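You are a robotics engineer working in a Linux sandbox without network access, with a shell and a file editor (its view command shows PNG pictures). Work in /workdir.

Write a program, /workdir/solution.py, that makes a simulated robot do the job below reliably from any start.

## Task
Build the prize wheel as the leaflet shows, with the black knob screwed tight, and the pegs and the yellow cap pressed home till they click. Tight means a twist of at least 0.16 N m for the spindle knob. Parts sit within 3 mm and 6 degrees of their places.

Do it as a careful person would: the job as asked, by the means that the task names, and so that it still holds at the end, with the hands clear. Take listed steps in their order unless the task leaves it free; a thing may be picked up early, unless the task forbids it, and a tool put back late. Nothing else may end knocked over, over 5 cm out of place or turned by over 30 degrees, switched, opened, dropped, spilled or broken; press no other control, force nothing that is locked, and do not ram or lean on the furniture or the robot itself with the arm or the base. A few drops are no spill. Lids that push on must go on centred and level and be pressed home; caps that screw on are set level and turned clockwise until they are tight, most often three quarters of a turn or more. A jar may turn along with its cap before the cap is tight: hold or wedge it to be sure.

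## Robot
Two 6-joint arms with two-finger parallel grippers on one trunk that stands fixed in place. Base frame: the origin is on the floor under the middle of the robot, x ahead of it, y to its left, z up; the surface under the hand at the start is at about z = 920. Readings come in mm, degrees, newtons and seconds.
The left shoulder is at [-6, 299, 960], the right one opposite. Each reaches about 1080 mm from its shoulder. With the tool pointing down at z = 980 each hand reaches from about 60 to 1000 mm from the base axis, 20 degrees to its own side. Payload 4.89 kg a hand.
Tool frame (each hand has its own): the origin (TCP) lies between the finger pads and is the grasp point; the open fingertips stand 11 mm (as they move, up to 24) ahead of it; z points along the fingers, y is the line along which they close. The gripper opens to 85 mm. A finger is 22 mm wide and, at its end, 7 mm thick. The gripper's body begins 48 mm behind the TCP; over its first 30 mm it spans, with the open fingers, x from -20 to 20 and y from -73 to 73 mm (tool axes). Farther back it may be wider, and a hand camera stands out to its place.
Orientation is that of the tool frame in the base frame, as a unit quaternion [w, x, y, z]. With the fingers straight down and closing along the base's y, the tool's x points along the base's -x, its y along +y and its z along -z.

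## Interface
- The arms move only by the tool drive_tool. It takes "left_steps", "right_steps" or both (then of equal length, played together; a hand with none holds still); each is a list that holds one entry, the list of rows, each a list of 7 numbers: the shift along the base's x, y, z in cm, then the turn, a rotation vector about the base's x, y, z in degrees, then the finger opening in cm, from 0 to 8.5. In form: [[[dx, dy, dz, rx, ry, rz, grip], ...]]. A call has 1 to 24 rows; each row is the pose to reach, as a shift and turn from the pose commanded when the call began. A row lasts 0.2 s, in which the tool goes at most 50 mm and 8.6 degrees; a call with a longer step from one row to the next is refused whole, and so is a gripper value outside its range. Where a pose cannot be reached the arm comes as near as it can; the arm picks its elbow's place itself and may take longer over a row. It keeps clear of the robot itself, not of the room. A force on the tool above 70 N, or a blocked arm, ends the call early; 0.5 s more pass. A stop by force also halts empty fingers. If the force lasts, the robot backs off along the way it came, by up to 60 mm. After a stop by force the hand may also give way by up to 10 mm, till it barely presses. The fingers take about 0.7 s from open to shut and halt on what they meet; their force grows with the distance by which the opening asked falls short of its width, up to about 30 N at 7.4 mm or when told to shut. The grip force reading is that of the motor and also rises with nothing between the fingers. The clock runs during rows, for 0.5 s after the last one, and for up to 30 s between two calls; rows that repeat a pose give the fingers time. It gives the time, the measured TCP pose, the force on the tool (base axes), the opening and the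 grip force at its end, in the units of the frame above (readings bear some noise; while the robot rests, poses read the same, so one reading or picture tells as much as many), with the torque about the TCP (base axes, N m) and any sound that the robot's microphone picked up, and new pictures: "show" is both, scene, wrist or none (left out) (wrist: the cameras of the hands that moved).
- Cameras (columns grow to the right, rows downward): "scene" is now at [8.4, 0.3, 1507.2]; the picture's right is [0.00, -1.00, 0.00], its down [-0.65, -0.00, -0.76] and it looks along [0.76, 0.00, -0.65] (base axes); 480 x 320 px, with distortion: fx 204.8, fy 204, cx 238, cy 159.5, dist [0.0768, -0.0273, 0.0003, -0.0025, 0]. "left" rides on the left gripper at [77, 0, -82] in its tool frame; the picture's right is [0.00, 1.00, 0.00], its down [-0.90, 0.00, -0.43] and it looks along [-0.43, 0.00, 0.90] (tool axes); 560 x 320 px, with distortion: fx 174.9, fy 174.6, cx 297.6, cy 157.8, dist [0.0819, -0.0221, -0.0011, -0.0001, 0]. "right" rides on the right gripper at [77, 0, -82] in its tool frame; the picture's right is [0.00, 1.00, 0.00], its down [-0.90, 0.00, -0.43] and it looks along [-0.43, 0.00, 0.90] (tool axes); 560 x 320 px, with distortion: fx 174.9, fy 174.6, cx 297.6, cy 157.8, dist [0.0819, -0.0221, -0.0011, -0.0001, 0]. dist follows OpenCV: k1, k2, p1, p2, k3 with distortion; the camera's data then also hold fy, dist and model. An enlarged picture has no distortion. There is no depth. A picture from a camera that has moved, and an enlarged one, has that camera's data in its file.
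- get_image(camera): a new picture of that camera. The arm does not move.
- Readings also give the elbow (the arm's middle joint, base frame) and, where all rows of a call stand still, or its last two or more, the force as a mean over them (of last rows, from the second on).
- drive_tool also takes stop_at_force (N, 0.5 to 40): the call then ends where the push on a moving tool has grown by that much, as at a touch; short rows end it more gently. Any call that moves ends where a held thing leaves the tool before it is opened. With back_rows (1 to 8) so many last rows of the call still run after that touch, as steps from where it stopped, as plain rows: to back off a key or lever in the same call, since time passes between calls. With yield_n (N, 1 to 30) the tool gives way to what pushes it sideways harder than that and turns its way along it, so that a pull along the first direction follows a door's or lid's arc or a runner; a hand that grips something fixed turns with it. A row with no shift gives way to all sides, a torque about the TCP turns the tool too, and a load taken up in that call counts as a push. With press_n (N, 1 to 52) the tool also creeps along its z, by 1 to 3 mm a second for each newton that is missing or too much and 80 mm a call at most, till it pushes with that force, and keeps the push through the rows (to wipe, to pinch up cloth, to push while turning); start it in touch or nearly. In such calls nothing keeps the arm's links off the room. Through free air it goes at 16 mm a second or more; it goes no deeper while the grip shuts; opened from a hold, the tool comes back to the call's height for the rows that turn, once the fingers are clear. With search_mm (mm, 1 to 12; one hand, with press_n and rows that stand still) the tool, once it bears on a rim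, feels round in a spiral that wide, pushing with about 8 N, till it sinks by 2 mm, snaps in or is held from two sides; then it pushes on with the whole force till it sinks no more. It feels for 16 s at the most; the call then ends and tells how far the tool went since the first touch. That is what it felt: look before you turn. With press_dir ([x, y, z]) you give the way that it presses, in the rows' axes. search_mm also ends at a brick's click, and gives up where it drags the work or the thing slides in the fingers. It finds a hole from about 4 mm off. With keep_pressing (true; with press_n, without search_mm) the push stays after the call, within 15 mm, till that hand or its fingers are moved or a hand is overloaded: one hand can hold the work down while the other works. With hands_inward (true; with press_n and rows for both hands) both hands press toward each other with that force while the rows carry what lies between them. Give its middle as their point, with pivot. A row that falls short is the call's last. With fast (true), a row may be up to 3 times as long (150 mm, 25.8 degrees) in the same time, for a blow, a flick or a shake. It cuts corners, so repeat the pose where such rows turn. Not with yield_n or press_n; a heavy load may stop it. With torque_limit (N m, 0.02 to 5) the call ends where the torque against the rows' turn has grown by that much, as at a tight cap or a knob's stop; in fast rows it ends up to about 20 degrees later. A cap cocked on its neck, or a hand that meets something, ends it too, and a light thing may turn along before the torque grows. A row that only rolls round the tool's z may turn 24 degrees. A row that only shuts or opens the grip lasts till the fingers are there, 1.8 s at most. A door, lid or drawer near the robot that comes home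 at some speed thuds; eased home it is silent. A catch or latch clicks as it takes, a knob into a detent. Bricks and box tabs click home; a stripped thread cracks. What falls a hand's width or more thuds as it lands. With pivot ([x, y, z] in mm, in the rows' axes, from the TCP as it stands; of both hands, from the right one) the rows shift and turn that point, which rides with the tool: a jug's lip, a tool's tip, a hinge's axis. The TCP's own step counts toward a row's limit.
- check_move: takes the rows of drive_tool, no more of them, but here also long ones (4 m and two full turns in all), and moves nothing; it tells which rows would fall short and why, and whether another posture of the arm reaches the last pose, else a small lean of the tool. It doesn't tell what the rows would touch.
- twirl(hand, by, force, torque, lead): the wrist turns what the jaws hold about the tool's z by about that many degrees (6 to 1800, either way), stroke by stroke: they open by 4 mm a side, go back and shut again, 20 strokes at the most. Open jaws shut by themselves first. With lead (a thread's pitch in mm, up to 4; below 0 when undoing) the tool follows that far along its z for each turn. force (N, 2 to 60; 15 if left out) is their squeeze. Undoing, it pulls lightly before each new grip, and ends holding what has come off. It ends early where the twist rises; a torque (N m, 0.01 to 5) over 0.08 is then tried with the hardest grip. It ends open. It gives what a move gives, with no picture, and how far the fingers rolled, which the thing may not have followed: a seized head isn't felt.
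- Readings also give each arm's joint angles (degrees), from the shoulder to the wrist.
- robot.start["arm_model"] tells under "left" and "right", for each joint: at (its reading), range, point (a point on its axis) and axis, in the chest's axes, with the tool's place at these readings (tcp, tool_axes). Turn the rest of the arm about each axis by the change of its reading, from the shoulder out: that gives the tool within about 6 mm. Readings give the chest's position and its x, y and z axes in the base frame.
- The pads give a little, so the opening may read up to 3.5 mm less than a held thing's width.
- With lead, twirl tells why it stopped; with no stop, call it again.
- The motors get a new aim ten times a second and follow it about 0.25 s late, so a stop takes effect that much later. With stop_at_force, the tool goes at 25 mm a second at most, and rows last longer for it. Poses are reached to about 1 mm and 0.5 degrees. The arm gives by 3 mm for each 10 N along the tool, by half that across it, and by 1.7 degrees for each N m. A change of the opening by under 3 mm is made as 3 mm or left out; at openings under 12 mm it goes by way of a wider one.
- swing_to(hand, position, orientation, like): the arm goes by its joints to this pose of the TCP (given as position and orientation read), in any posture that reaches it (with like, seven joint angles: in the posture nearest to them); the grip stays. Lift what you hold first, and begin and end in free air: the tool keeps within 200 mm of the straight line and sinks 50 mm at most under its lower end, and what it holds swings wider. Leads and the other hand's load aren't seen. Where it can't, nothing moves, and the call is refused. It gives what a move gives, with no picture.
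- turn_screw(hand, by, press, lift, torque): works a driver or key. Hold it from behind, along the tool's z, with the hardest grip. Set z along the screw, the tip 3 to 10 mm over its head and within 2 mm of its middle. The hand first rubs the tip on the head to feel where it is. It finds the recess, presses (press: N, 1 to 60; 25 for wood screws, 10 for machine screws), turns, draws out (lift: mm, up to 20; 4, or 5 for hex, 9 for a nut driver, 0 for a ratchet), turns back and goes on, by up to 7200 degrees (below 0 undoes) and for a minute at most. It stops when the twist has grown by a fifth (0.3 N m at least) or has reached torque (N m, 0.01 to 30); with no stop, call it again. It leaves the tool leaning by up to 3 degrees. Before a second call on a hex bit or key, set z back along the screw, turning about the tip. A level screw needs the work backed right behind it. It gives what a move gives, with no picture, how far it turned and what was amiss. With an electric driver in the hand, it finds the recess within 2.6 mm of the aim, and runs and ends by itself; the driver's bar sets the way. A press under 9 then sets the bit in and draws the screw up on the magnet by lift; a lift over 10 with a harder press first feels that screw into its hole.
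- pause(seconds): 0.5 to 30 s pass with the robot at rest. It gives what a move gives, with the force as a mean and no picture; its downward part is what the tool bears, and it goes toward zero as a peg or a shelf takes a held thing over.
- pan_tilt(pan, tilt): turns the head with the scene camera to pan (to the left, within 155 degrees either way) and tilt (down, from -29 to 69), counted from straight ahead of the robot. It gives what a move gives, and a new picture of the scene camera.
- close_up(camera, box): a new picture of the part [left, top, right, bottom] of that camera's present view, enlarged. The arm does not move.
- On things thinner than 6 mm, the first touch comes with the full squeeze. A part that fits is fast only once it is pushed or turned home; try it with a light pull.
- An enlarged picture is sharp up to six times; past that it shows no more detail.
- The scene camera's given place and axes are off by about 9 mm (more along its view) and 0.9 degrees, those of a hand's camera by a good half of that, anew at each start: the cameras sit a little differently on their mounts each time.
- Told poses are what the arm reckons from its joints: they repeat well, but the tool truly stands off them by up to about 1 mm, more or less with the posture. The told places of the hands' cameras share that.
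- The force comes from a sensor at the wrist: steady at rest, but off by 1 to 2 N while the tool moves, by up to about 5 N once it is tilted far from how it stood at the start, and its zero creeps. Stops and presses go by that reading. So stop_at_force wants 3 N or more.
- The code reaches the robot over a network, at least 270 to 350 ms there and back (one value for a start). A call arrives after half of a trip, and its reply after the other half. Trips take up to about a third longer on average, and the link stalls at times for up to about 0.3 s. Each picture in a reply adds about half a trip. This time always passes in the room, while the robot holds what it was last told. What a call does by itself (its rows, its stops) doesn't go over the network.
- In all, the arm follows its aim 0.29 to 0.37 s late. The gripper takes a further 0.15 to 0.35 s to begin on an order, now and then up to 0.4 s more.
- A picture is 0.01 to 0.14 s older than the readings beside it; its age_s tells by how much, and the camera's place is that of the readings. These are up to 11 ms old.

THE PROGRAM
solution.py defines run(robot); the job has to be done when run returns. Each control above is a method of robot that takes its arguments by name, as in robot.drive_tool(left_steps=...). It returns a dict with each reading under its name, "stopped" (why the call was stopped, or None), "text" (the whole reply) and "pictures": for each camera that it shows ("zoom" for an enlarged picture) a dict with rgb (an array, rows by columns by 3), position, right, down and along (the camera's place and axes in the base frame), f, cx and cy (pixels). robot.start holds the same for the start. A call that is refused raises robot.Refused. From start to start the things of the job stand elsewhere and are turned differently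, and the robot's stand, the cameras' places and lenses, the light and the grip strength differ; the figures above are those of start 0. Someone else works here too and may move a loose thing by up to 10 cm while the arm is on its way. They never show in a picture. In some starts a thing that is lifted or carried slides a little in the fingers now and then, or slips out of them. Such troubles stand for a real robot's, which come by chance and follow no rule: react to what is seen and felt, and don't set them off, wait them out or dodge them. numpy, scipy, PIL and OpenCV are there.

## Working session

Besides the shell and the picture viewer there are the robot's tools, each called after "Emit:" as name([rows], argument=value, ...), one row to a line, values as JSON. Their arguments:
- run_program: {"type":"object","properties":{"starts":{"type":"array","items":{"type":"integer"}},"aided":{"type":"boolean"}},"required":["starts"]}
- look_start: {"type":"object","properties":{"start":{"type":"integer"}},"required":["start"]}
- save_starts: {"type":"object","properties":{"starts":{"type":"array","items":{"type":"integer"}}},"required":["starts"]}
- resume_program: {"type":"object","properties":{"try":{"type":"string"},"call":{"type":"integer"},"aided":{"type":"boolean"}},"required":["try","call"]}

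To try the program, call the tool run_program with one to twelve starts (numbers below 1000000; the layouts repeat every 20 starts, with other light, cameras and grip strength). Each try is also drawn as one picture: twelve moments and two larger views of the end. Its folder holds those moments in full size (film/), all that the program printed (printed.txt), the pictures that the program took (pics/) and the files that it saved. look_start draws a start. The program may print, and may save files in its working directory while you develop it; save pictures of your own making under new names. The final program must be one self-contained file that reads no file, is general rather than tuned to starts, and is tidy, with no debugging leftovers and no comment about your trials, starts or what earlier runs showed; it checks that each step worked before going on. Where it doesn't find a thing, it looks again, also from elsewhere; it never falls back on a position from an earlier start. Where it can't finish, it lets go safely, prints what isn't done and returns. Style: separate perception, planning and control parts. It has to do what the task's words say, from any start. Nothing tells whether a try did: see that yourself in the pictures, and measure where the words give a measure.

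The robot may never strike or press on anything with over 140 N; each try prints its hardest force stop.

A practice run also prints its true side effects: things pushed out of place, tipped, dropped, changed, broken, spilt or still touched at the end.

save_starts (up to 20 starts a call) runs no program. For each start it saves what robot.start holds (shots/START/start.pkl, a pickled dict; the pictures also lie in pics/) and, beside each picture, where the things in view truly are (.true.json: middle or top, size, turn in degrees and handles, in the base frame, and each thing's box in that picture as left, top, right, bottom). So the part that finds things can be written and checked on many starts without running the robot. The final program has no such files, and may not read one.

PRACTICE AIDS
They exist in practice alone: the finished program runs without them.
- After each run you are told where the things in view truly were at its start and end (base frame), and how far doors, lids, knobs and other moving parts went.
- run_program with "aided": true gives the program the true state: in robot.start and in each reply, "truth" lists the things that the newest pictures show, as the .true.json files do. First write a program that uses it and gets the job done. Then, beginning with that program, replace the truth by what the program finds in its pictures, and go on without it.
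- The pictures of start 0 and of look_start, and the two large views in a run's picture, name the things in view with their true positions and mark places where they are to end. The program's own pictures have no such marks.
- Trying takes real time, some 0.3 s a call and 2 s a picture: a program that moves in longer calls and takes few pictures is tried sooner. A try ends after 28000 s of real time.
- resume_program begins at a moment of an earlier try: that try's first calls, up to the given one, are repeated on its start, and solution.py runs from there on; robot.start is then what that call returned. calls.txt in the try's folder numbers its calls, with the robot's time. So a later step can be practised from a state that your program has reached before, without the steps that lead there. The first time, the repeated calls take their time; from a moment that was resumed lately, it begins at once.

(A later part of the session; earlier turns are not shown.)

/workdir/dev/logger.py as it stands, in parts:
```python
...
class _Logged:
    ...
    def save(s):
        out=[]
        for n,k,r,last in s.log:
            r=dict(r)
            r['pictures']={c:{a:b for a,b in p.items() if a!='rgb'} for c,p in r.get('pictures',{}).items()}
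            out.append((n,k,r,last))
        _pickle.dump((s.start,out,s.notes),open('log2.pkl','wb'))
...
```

Emit:
run_program(starts=[220,221,222,223,224,225,226,227,228,229])

```text
start 220: the program ran to its end; ended at 749 s after 369 calls; force stops 0; side effects: none; picture: runs/033_start220/film.png
truly, at the start (base frame, mm): brass bearing middle [828.0, 122.0, 950.0], turned -90.0 degrees; painted wheel middle [658.0, 157.0, 954.0], turned -90.0 degrees; hub plate middle [828.0, 202.0, 952.0], turned -90.0 degrees; pointer post middle [808.0, -208.0, 980.0], turned -90.0 degrees; pointer arrow middle [804.0, -288.0, 953.0], turned -90.0 degrees; wheel peg middle [593.0, -208.0, 956.0], turned -90.0 degrees; wheel peg middle [593.0, -258.0, 956.0], turned -90.0 degrees; wheel peg middle [593.0, -308.0, 956.0], turned -90.0 degrees; wheel peg middle [648.0, -208.0, 956.0], turned -90.0 degrees; wheel peg middle [648.0, -258.0, 956.0], turned -90.0 degrees; wheel peg middle [648.0, -308.0, 956.0], turned -90.0 degrees; spindle knob middle [723.0, -213.0, 951.0], turned -90.0 degrees; pointer cap middle [723.0, -293.0, 948.0], turned -90.0 degrees; wheel plinth middle [672.0, -48.0, 980.0], turned -90.0 degrees
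truly, at the end (base frame, mm): brass bearing middle [643.0, -48.0, 962.0], turned 48.0 degrees; painted wheel middle [643.0, -48.0, 986.0], turned -91.0 degrees; hub plate middle [643.0, -48.0, 1004.0], turned -127.0 degrees; pointer post middle [745.0, -48.0, 992.0], turned -90.0 degrees; pointer arrow middle [725.0, -48.0, 1016.0], turned -90.0 degrees; wheel peg middle [644.0, 20.0, 989.0], turned -55.0 degrees; wheel peg middle [584.0, -80.0, 990.0], turned -80.0 degrees; wheel peg middle [701.0, -83.0, 989.0], turned -76.0 degrees; wheel peg middle [702.0, -15.0, 989.0], turned -47.0 degrees; wheel peg middle [585.0, -13.0, 989.0], turned -75.0 degrees; wheel peg middle [641.0, -116.0, 989.0], turned -31.0 degrees; spindle knob middle [643.0, -48.0, 1021.0], turned -71.0 degrees; pointer cap middle [744.0, -48.0, 1031.0], turned -90.0 degrees; wooden spoon middle [605.0, 593.0, 926.0], turned 86.0 degrees; pie plate middle [710.0, 620.0, 932.0], turned 90.0 degrees; measuring cup middle [689.0, 380.0, 950.0], turned 110.0 degrees
Setback: the bearing has slipped out of the fingers.
The knob is tight, at 0.30 N m.
Setback: the peg has slipped out of the fingers.
Setback: the peg is not home.
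Setback: the post is not where it was.
The prize wheel is built.

start 221: the program ran to its end; ended at 617 s after 299 calls; force stops 0; side effects: none; picture: runs/033_start221/film.png
truly, at the start (base frame, mm): brass bearing middle [778.0, 172.0, 950.0], turned -90.0 degrees; painted wheel middle [608.0, 207.0, 954.0], turned -90.0 degrees; hub plate middle [778.0, 252.0, 952.0], turned -90.0 degrees; pointer post middle [758.0, -158.0, 980.0], turned -90.0 degrees; pointer arrow middle [754.0, -238.0, 953.0], turned -90.0 degrees; wheel peg middle [543.0, -158.0, 956.0], turned -90.0 degrees; wheel peg middle [543.0, -208.0, 956.0], turned -90.0 degrees; wheel peg middle [543.0, -258.0, 956.0], turned -90.0 degrees; wheel peg middle [598.0, -158.0, 956.0], turned -90.0 degrees; wheel peg middle [598.0, -208.0, 956.0], turned -90.0 degrees; wheel peg middle [598.0, -258.0, 956.0], turned -90.0 degrees; spindle knob middle [673.0, -163.0, 951.0], turned -90.0 degrees; pointer cap middle [673.0, -243.0, 948.0], turned -90.0 degrees; wheel plinth middle [622.0, 2.0, 980.0], turned -90.0 degrees; prize wheel board middle [668.0, 2.0, 939.0], turned -90.0 degrees; measuring cup middle [639.0, 430.0, 950.0], turned 110.0 degrees
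truly, at the end (base frame, mm): brass bearing middle [593.0, 2.0, 962.0], turned -102.0 degrees; painted wheel middle [592.0, 2.0, 986.0], turned -91.0 degrees; hub plate middle [592.0, 2.0, 1004.0], turned -130.0 degrees; pointer post middle [695.0, 2.0, 992.0], turned -90.0 degrees; pointer arrow middle [675.0, 2.0, 1016.0], turned -90.0 degrees; wheel peg middle [593.0, 70.0, 989.0], turned -58.0 degrees; wheel peg middle [533.0, -31.0, 989.0], turned -75.0 degrees; wheel peg middle [651.0, -32.0, 989.0], turned -75.0 degrees; wheel peg middle [652.0, 36.0, 990.0], turned -83.0 degrees; wheel peg middle [534.0, 37.0, 989.0], turned -90.0 degrees; wheel peg middle [592.0, -66.0, 989.0], turned -90.0 degrees; spindle knob middle [593.0, 2.0, 1021.0], turned -70.0 degrees; pointer cap middle [694.0, 2.0, 1031.0], turned -90.0 degrees; wooden spoon middle [555.0, 643.0, 926.0], turned 86.0 degrees; pie plate middle [660.0, 670.0, 932.0], turned 90.0 degrees; measuring cup middle [639.0, 430.0, 950.0], turned 110.0 degrees
The knob is tight, at 0.29 N m.
The prize wheel is built.

start 222: the program ran to its end; ended at 624 s after 298 calls; force stops 0; side effects: none; picture: runs/033_start222/film.png
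truly, at the start (base frame, mm): brass bearing middle [828.0, 272.0, 950.0], turned -90.0 degrees; painted wheel middle [658.0, 307.0, 954.0], turned -90.0 degrees; hub plate middle [828.0, 352.0, 952.0], turned -90.0 degrees; pointer post middle [808.0, -58.0, 980.0], turned -90.0 degrees; pointer arrow middle [804.0, -138.0, 953.0], turned -90.0 degrees; wheel peg middle [593.0, -58.0, 956.0], turned -90.0 degrees; wheel peg middle [593.0, -108.0, 956.0], turned -90.0 degrees; wheel peg middle [593.0, -158.0, 956.0], turned -90.0 degrees; wheel peg middle [648.0, -58.0, 956.0], turned -90.0 degrees; wheel peg middle [648.0, -108.0, 956.0], turned -90.0 degrees; wheel peg middle [648.0, -158.0, 956.0], turned -90.0 degrees; spindle knob middle [723.0, -63.0, 951.0], turned -90.0 degrees; pointer cap middle [723.0, -143.0, 948.0], turned -90.0 degrees; wheel plinth middle [672.0, 102.0, 980.0], turned -90.0 degrees; dinner bun middle [840.0, -295.0, 942.0]; prize wheel board middle [718.0, 102.0, 939.0], turned -90.0 degrees
truly, at the end (base frame, mm): brass bearing middle [642.0, 102.0, 962.0], turned -105.0 degrees; painted wheel middle [642.0, 102.0, 986.0], turned -89.0 degrees; hub plate middle [642.0, 102.0, 1004.0], turned -104.0 degrees; pointer post middle [744.0, 102.0, 992.0], turned -90.0 degrees; pointer arrow middle [725.0, 102.0, 1016.0], turned -90.0 degrees; wheel peg middle [641.0, 170.0, 989.0], turned -60.0 degrees; wheel peg middle [584.0, 67.0, 989.0], turned -74.0 degrees; wheel peg middle [702.0, 69.0, 989.0], turned -59.0 degrees; wheel peg middle [700.0, 137.0, 989.0], turned -74.0 degrees; wheel peg middle [644.0, 34.0, 989.0], turned -104.0 degrees; spindle knob middle [642.0, 102.0, 1021.0], turned -67.0 degrees; pointer cap middle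 [744.0, 102.0, 1031.0], turned -75.0 degrees; measuring cup middle [689.0, 530.0, 950.0], turned 110.0 degrees; wooden spoon middle [605.0, 743.0, 926.0], turned 86.0 degrees; pie plate middle [710.0, 770.0, 932.0], turned 90.0 degrees; soup bowl middle [845.0, 510.0, 947.0], turned 90.0 degrees
The knob is tight, at 0.27 N m.
The prize wheel is built.

start 223: the program ran to its end; ended at 636 s after 303 calls; force stops 0; side effects: none; picture: runs/033_start223/film.png
truly, at the start (base frame, mm): brass bearing middle [778.0, 272.0, 950.0], turned -90.0 degrees; painted wheel middle [608.0, 307.0, 954.0], turned -90.0 degrees; hub plate middle [778.0, 352.0, 952.0], turned -90.0 degrees; pointer post middle [758.0, -58.0, 980.0], turned -90.0 degrees; pointer arrow middle [754.0, -138.0, 953.0], turned -90.0 degrees; wheel peg middle [543.0, -58.0, 956.0], turned -90.0 degrees; wheel peg middle [543.0, -108.0, 956.0], turned -90.0 degrees; wheel peg middle [543.0, -158.0, 956.0], turned -90.0 degrees; wheel peg middle [598.0, -58.0, 956.0], turned -90.0 degrees; wheel peg middle [598.0, -108.0, 956.0], turned -90.0 degrees; wheel peg middle [598.0, -158.0, 956.0], turned -90.0 degrees; spindle knob middle [673.0, -63.0, 951.0], turned -90.0 degrees; pointer cap middle [673.0, -143.0, 948.0], turned -90.0 degrees; wheel plinth middle [622.0, 102.0, 980.0], turned -90.0 degrees; prize wheel board middle [668.0, 102.0, 939.0], turned -90.0 degrees
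truly, at the end (base frame, mm): brass bearing middle [593.0, 102.0, 962.0], turned -106.0 degrees; painted wheel middle [593.0, 102.0, 986.0], turned -88.0 degrees; hub plate middle [593.0, 102.0, 1004.0], turned -105.0 degrees; pointer post middle [695.0, 102.0, 992.0], turned -90.0 degrees; pointer arrow middle [675.0, 102.0, 1016.0], turned -90.0 degrees; wheel peg middle [590.0, 170.0, 989.0], turned -58.0 degrees; wheel peg middle [535.0, 66.0, 989.0], turned -72.0 degrees; wheel peg middle [653.0, 70.0, 990.0], turned -59.0 degrees; wheel peg middle [650.0, 138.0, 989.0], turned -72.0 degrees; wheel peg middle [595.0, 34.0, 989.0], turned -102.0 degrees; spindle knob middle [593.0, 102.0, 1021.0], turned -66.0 degrees; pointer cap middle [694.0, 102.0, 1031.0], turned -105.0 degrees; measuring cup middle [639.0, 530.0, 950.0], turned 110.0 degrees; wooden spoon middle [555.0, 743.0, 926.0], turned 86.0 degrees; pie plate middle [660.0, 770.0, 932.0], turned 90.0 degrees; soup bowl middle [795.0, 510.0, 947.0], turned 90.0 degrees
The knob is tight, at 0.26 N m.
The prize wheel is built.

start 224: the program ran to its end; ended at 676 s after 330 calls; force stops 0; side effects: none; picture: runs/033_start224/film.png
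truly, at the start (base frame, mm): brass bearing middle [828.0, 122.0, 950.0], turned -90.0 degrees; painted wheel middle [658.0, 157.0, 954.0], turned -90.0 degrees; hub plate middle [828.0, 202.0, 952.0], turned -90.0 degrees; pointer post middle [808.0, -208.0, 980.0], turned -90.0 degrees; pointer arrow middle [804.0, -288.0, 953.0], turned -90.0 degrees; wheel peg middle [593.0, -208.0, 956.0], turned -90.0 degrees; wheel peg middle [593.0, -258.0, 956.0], turned -90.0 degrees; wheel peg middle [593.0, -308.0, 956.0], turned -90.0 degrees; wheel peg middle [648.0, -208.0, 956.0], turned -90.0 degrees; wheel peg middle [648.0, -258.0, 956.0], turned -90.0 degrees; wheel peg middle [648.0, -308.0, 956.0], turned -90.0 degrees; spindle knob middle [723.0, -213.0, 951.0], turned -90.0 degrees; pointer cap middle [723.0, -293.0, 948.0], turned -90.0 degrees
truly, at the end (base frame, mm): brass bearing middle [643.0, -48.0, 962.0], turned -105.0 degrees; painted wheel middle [643.0, -48.0, 986.0], turned -90.0 degrees; hub plate middle [643.0, -48.0, 1004.0], turned -122.0 degrees; pointer post middle [745.0, -48.0, 992.0], turned -90.0 degrees; pointer arrow middle [726.0, -48.0, 1017.0], turned -90.0 degrees; wheel peg middle [642.0, 20.0, 989.0], turned -60.0 degrees; wheel peg middle [584.0, -82.0, 989.0], turned -74.0 degrees; wheel peg middle [702.0, -81.0, 989.0], turned -76.0 degrees; wheel peg middle [701.0, -13.0, 989.0], turned -89.0 degrees; wheel peg middle [584.0, -14.0, 989.0], turned -74.0 degrees; wheel peg middle [643.0, -116.0, 989.0], turned -97.0 degrees; spindle knob middle [643.0, -48.0, 1021.0], turned -73.0 degrees; pointer cap middle [745.0, -48.0, 1031.0], turned -90.0 degrees; wooden spoon middle [605.0, 593.0, 926.0], turned 86.0 degrees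; pie plate middle [710.0, 620.0, 932.0], turned 90.0 degrees; measuring cup middle [689.0, 380.0, 950.0], turned 110.0 degrees
The knob is tight, at 0.28 N m.
Setback: the arrow has slipped out of the fingers.
The prize wheel is built.

start 225: the program ran to its end; ended at 614 s after 295 calls; force stops 0; side effects: none; picture: runs/033_start225/film.png
truly, at the start (base frame, mm): brass bearing middle [778.0, 222.0, 950.0], turned -90.0 degrees; painted wheel middle [608.0, 257.0, 954.0], turned -90.0 degrees; hub plate middle [778.0, 302.0, 952.0], turned -90.0 degrees; pointer post middle [758.0, -108.0, 980.0], turned -90.0 degrees; pointer arrow middle [754.0, -188.0, 953.0], turned -90.0 degrees; wheel peg middle [543.0, -108.0, 956.0], turned -90.0 degrees; wheel peg middle [543.0, -158.0, 956.0], turned -90.0 degrees; wheel peg middle [543.0, -208.0, 956.0], turned -90.0 degrees; wheel peg middle [598.0, -108.0, 956.0], turned -90.0 degrees; wheel peg middle [598.0, -158.0, 956.0], turned -90.0 degrees; wheel peg middle [598.0, -208.0, 956.0], turned -90.0 degrees; spindle knob middle [673.0, -113.0, 951.0], turned -90.0 degrees; pointer cap middle [673.0, -193.0, 948.0], turned -90.0 degrees; wheel plinth middle [622.0, 52.0, 980.0], turned -90.0 degrees; prize wheel board middle [668.0, 52.0, 939.0], turned -90.0 degrees
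truly, at the end (base frame, mm): brass bearing middle [593.0, 52.0, 962.0], turned -115.0 degrees; painted wheel middle [593.0, 52.0, 986.0], turned -87.0 degrees; hub plate middle [593.0, 52.0, 1004.0], turned -126.0 degrees; pointer arrow middle [675.0, 52.0, 1016.0], turned -91.0 degrees; wheel peg middle [590.0, 120.0, 989.0], turned -56.0 degrees; wheel peg middle [532.0, 83.0, 989.0], turned -72.0 degrees; wheel peg middle [653.0, 21.0, 989.0], turned -87.0 degrees; wheel peg middle [650.0, 89.0, 989.0], turned -66.0 degrees; wheel peg middle [596.0, -15.0, 989.0], turned -58.0 degrees; wheel peg middle [536.0, 16.0, 990.0], turned -69.0 degrees; spindle knob middle [593.0, 52.0, 1021.0], turned -82.0 degrees; pointer cap middle [694.0, 52.0, 1031.0], turned -105.0 degrees; measuring cup middle [639.0, 480.0, 950.0], turned 110.0 degrees; wooden spoon middle [555.0, 693.0, 926.0], turned 86.0 degrees; pie plate middle [660.0, 720.0, 932.0], turned 90.0 degrees; soup bowl middle [795.0, 460.0, 947.0], turned 90.0 degrees
The knob is tight, at 0.26 N m.
The prize wheel is built.

start 226: the program ran to its end; ended at 614 s after 301 calls; force stops 0; side effects: none; picture: runs/033_start226/film.png
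truly, at the start (base frame, mm): brass bearing middle [878.0, 272.0, 950.0], turned -90.0 degrees; painted wheel middle [708.0, 307.0, 954.0], turned -90.0 degrees; hub plate middle [878.0, 352.0, 952.0], turned -90.0 degrees; pointer post middle [858.0, -58.0, 980.0], turned -90.0 degrees; pointer arrow middle [854.0, -138.0, 953.0], turned -90.0 degrees; wheel peg middle [643.0, -58.0, 956.0], turned -90.0 degrees; wheel peg middle [643.0, -108.0, 956.0], turned -90.0 degrees; wheel peg middle [643.0, -158.0, 956.0], turned -90.0 degrees; wheel peg middle [698.0, -58.0, 956.0], turned -90.0 degrees; wheel peg middle [698.0, -108.0, 956.0], turned -90.0 degrees; wheel peg middle [698.0, -158.0, 956.0], turned -90.0 degrees; spindle knob middle [773.0, -63.0, 951.0], turned -90.0 degrees; pointer cap middle [773.0, -143.0, 948.0], turned -90.0 degrees
truly, at the end (base frame, mm): brass bearing middle [693.0, 102.0, 962.0], turned -104.0 degrees; painted wheel middle [693.0, 102.0, 986.0], turned -89.0 degrees; hub plate middle [693.0, 102.0, 1004.0], turned -105.0 degrees; pointer post middle [795.0, 102.0, 992.0], turned -90.0 degrees; pointer arrow middle [775.0, 102.0, 1016.0], turned -90.0 degrees; wheel peg middle [692.0, 170.0, 989.0], turned -102.0 degrees; wheel peg middle [634.0, 67.0, 989.0], turned -74.0 degrees; wheel peg middle [752.0, 69.0, 989.0], turned -89.0 degrees; wheel peg middle [751.0, 137.0, 989.0], turned -71.0 degrees; wheel peg middle [634.0, 135.0, 989.0], turned -74.0 degrees; wheel peg middle [694.0, 34.0, 989.0], turned -60.0 degrees; spindle knob middle [693.0, 102.0, 1021.0], turned -72.0 degrees; pointer cap middle [794.0, 102.0, 1031.0], turned -75.0 degrees; measuring cup middle [739.0, 530.0, 950.0], turned 110.0 degrees;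 wooden spoon middle [655.0, 743.0, 926.0], turned 86.0 degrees; pie plate middle [760.0, 770.0, 932.0], turned 90.0 degrees
The knob is tight, at 0.27 N m.
The prize wheel is built.

start 227: the program ran to its end; ended at 625 s after 297 calls; force stops 0; side effects: none; picture: runs/033_start227/film.png
truly, at the start (base frame, mm): brass bearing middle [828.0, 222.0, 950.0], turned -90.0 degrees; painted wheel middle [658.0, 257.0, 954.0], turned -90.0 degrees; hub plate middle [828.0, 302.0, 952.0], turned -90.0 degrees; pointer post middle [808.0, -108.0, 980.0], turned -90.0 degrees; pointer arrow middle [804.0, -188.0, 953.0], turned -90.0 degrees; wheel peg middle [593.0, -108.0, 956.0], turned -90.0 degrees; wheel peg middle [593.0, -158.0, 956.0], turned -90.0 degrees; wheel peg middle [593.0, -208.0, 956.0], turned -90.0 degrees; wheel peg middle [648.0, -108.0, 956.0], turned -90.0 degrees; wheel peg middle [648.0, -158.0, 956.0], turned -90.0 degrees; wheel peg middle [648.0, -208.0, 956.0], turned -90.0 degrees; spindle knob middle [723.0, -113.0, 951.0], turned -90.0 degrees; pointer cap middle [723.0, -193.0, 948.0], turned -90.0 degrees; wheel plinth middle [672.0, 52.0, 980.0], turned -90.0 degrees; prize wheel board middle [718.0, 52.0, 939.0], turned -90.0 degrees
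truly, at the end (base frame, mm): brass bearing middle [643.0, 52.0, 962.0], turned -106.0 degrees; painted wheel middle [643.0, 52.0, 986.0], turned -89.0 degrees; hub plate middle [643.0, 52.0, 1004.0], turned -112.0 degrees; pointer post middle [745.0, 52.0, 992.0], turned -91.0 degrees; pointer arrow middle [726.0, 53.0, 1017.0], turned -91.0 degrees; wheel peg middle [642.0, 120.0, 989.0], turned -56.0 degrees; wheel peg middle [584.0, 18.0, 990.0], turned -74.0 degrees; wheel peg middle [702.0, 19.0, 989.0], turned -86.0 degrees; wheel peg middle [701.0, 87.0, 989.0], turned -83.0 degrees; wheel peg middle [584.0, 86.0, 989.0], turned -89.0 degrees; wheel peg middle [643.0, -15.0, 989.0], turned -59.0 degrees; spindle knob middle [643.0, 52.0, 1021.0], turned -76.0 degrees; pointer cap middle [745.0, 52.0, 1031.0], turned -82.0 degrees; wooden spoon middle [605.0, 693.0, 926.0], turned 86.0 degrees; measuring cup middle [689.0, 480.0, 950.0], turned 110.0 degrees; pie plate middle [710.0, 720.0, 932.0], turned 90.0 degrees
The knob is tight, at 0.60 N m.
The prize wheel is built.

start 228: the program ran to its end; ended at 657 s after 300 calls; force stops 0; side effects: none; picture: runs/033_start228/film.png
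truly, at the start (base frame, mm): brass bearing middle [778.0, 222.0, 950.0], turned -90.0 degrees; painted wheel middle [608.0, 257.0, 954.0], turned -90.0 degrees; hub plate middle [778.0, 302.0, 952.0], turned -90.0 degrees; pointer post middle [758.0, -108.0, 980.0], turned -90.0 degrees; pointer arrow middle [754.0, -188.0, 953.0], turned -90.0 degrees; wheel peg middle [543.0, -108.0, 956.0], turned -90.0 degrees; wheel peg middle [543.0, -158.0, 956.0], turned -90.0 degrees; wheel peg middle [543.0, -208.0, 956.0], turned -90.0 degrees; wheel peg middle [598.0, -108.0, 956.0], turned -90.0 degrees; wheel peg middle [598.0, -158.0, 956.0], turned -90.0 degrees; wheel peg middle [598.0, -208.0, 956.0], turned -90.0 degrees; spindle knob middle [673.0, -113.0, 951.0], turned -90.0 degrees; pointer cap middle [673.0, -193.0, 948.0], turned -90.0 degrees; wheel plinth middle [622.0, 52.0, 980.0], turned -90.0 degrees; prize wheel board middle [668.0, 52.0, 939.0], turned -90.0 degrees; measuring cup middle [639.0, 480.0, 950.0], turned 110.0 degrees
truly, at the end (base frame, mm): brass bearing middle [593.0, 52.0, 962.0], turned -103.0 degrees; painted wheel middle [593.0, 52.0, 986.0], turned -89.0 degrees; hub plate middle [593.0, 52.0, 1004.0], turned -125.0 degrees; pointer post middle [695.0, 52.0, 992.0], turned -91.0 degrees; pointer arrow middle [676.0, 53.0, 1016.0], turned -91.0 degrees; wheel peg middle [591.0, 120.0, 989.0], turned -57.0 degrees; wheel peg middle [535.0, 17.0, 989.0], turned -78.0 degrees; wheel peg middle [652.0, 20.0, 989.0], turned -86.0 degrees; wheel peg middle [651.0, 87.0, 989.0], turned -67.0 degrees; wheel peg middle [533.0, 85.0, 989.0], turned -74.0 degrees; wheel peg middle [594.0, -16.0, 989.0], turned -59.0 degrees; spindle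 knob middle [593.0, 52.0, 1021.0], turned -85.0 degrees; pointer cap middle [695.0, 52.0, 1031.0], turned -110.0 degrees; measuring cup middle [639.0, 480.0, 950.0], turned 110.0 degrees; wooden spoon middle [555.0, 693.0, 926.0], turned 86.0 degrees; pie plate middle [660.0, 720.0, 932.0], turned 90.0 degrees
The knob is tight, at 0.30 N m.
The prize wheel is built.

start 229: the program ran to its end; ended at 629 s after 301 calls; force stops 0; side effects: none; picture: runs/033_start229/film.png
truly, at the start (base frame, mm): brass bearing middle [828.0, 172.0, 950.0], turned -90.0 degrees; painted wheel middle [658.0, 207.0, 954.0], turned -90.0 degrees; hub plate middle [828.0, 252.0, 952.0], turned -90.0 degrees; pointer post middle [808.0, -158.0, 980.0], turned -90.0 degrees; pointer arrow middle [804.0, -238.0, 953.0], turned -90.0 degrees; wheel peg middle [593.0, -158.0, 956.0], turned -90.0 degrees; wheel peg middle [593.0, -208.0, 956.0], turned -90.0 degrees; wheel peg middle [593.0, -258.0, 956.0], turned -90.0 degrees; wheel peg middle [648.0, -208.0, 956.0], turned -90.0 degrees; wheel peg middle [648.0, -258.0, 956.0], turned -90.0 degrees; spindle knob middle [723.0, -163.0, 951.0], turned -90.0 degrees; pointer cap middle [723.0, -243.0, 948.0], turned -90.0 degrees; wheel plinth middle [672.0, 2.0, 980.0], turned -90.0 degrees
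truly, at the end (base frame, mm): brass bearing middle [644.0, 2.0, 962.0], turned -103.0 degrees; painted wheel middle [643.0, 3.0, 986.0], turned -90.0 degrees; hub plate middle [643.0, 2.0, 1004.0], turned -128.0 degrees; pointer post middle [745.0, 2.0, 992.0], turned -90.0 degrees; pointer arrow middle [726.0, 2.0, 1017.0], turned -90.0 degrees; wheel peg middle [643.0, 71.0, 989.0], turned -60.0 degrees; wheel peg middle [584.0, -31.0, 989.0], turned -73.0 degrees; wheel peg middle [702.0, -31.0, 989.0], turned -76.0 degrees; wheel peg middle [702.0, 36.0, 990.0], turned -82.0 degrees; wheel peg middle [584.0, 37.0, 989.0], turned -89.0 degrees; wheel peg middle [643.0, -65.0, 989.0], turned -90.0 degrees; spindle knob middle [643.0, 2.0, 1021.0], turned -67.0 degrees; pointer cap middle [745.0, 2.0, 1031.0], turned -90.0 degrees; wooden spoon middle [605.0, 643.0, 926.0], turned 86.0 degrees; pie plate middle [710.0, 670.0, 932.0], turned 90.0 degrees; measuring cup middle [689.0, 430.0, 950.0], turned 110.0 degrees
The knob is tight, at 0.28 N m.
The prize wheel is built.
```

```bash
cd /workdir; md5sum solution.py runs/033_start22*/solution.py runs/031_start21*/solution.py | cut -c1-32 | sort | uniq -c; cat runs/031*/printed.txt runs/033*/printed.txt | grep Setback | sort | uniq -c; grep -l slipped runs/031*/printed.txt runs/033*/printed.txt | wc -l; python - <<'E'
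from PIL import Image, ImageDraw
import glob
out=Image.new('RGB',(3*448,3*256))
for j,s in enumerate((222,223,225)):
    fs=sorted(glob.glob(f'runs/033_start{s}/pics/*.png'))
    for i,k in enumerate((-14,-13)):
        im=Image.open(fs[k]).convert('RGB').resize((448,256),Image.LANCZOS); ImageDraw.Draw(im).text((4,4),f'{s} '+fs[k].split('/')[-1][:3],fill=(255,0,255))
        out.paste(im,(i*448,j*256))
    im=Image.open(fs[-9 if s==225 else -1]).convert('RGB').resize((448,256),Image.LANCZOS); out.paste(im,(896,j*256))
out.save('a.png')
E
```

```text
     21 de5c89f0ca6cd5aa5f0e15856ca70bf8
      3 Setback: the arrow has slipped out of the fingers.
      1 Setback: the bearing has slipped out of the fingers.
      4 Setback: the peg has slipped out of the fingers.
      1 Setback: the peg is not home.
      1 Setback: the post is not where it was.
      1 Setback: the wheel won't go in.
6
```

View /workdir/a.png

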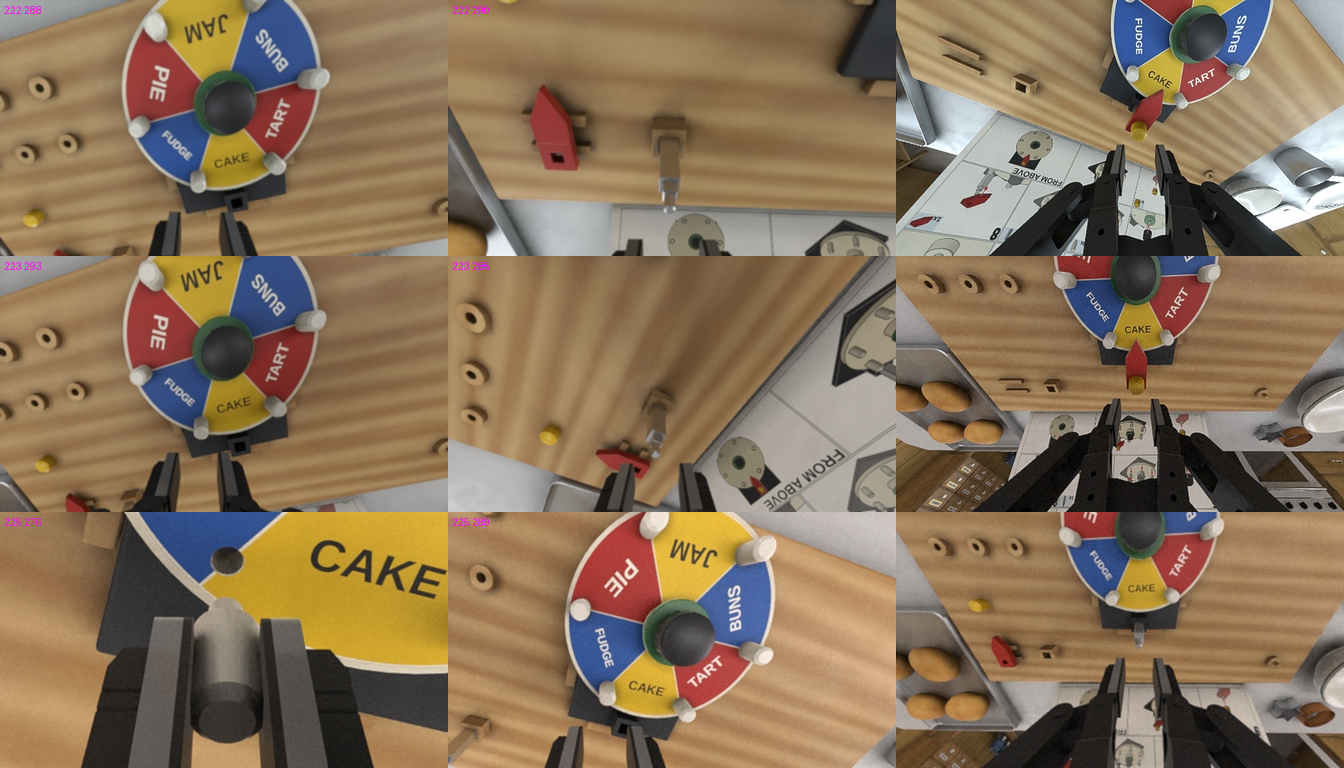

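```bash
cd /workdir; python - <<'E'
from PIL import Image, ImageDraw
import glob
out=Image.new('RGB',(4*392,2*224))
for j,s in enumerate((222,223)):
    fs=sorted(glob.glob(f'runs/033_start{s}/pics/*.png'))
    for i,k in enumerate((-26,-22,-18)):
        im=Image.open(fs[k]).convert('RGB').resize((392,224),Image.LANCZOS); ImageDraw.Draw(im).text((4,4),f'{s} '+fs[k].split('/')[-1][:3],fill=(255,0,255))
        out.paste(im,(i*392,j*224))
    im=Image.open(sorted(glob.glob(f'runs/033_start{s}/film/*.png'))[-1]).convert('RGB'); w,h=im.size
    out.paste(im.crop((int(w*.35),int(h*.39),int(w*.59),int(h*.60))).resize((392,224),Image.LANCZOS),(3*392,j*224))
out.save('a.png')
E
```

```text
(no output)
```

View /workdir/a.png

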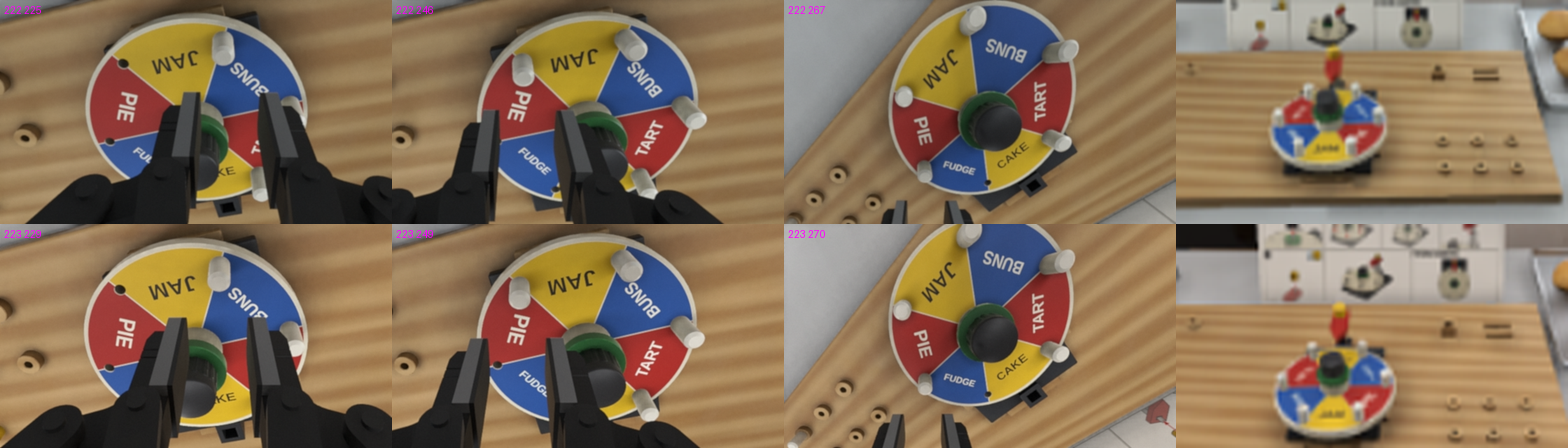

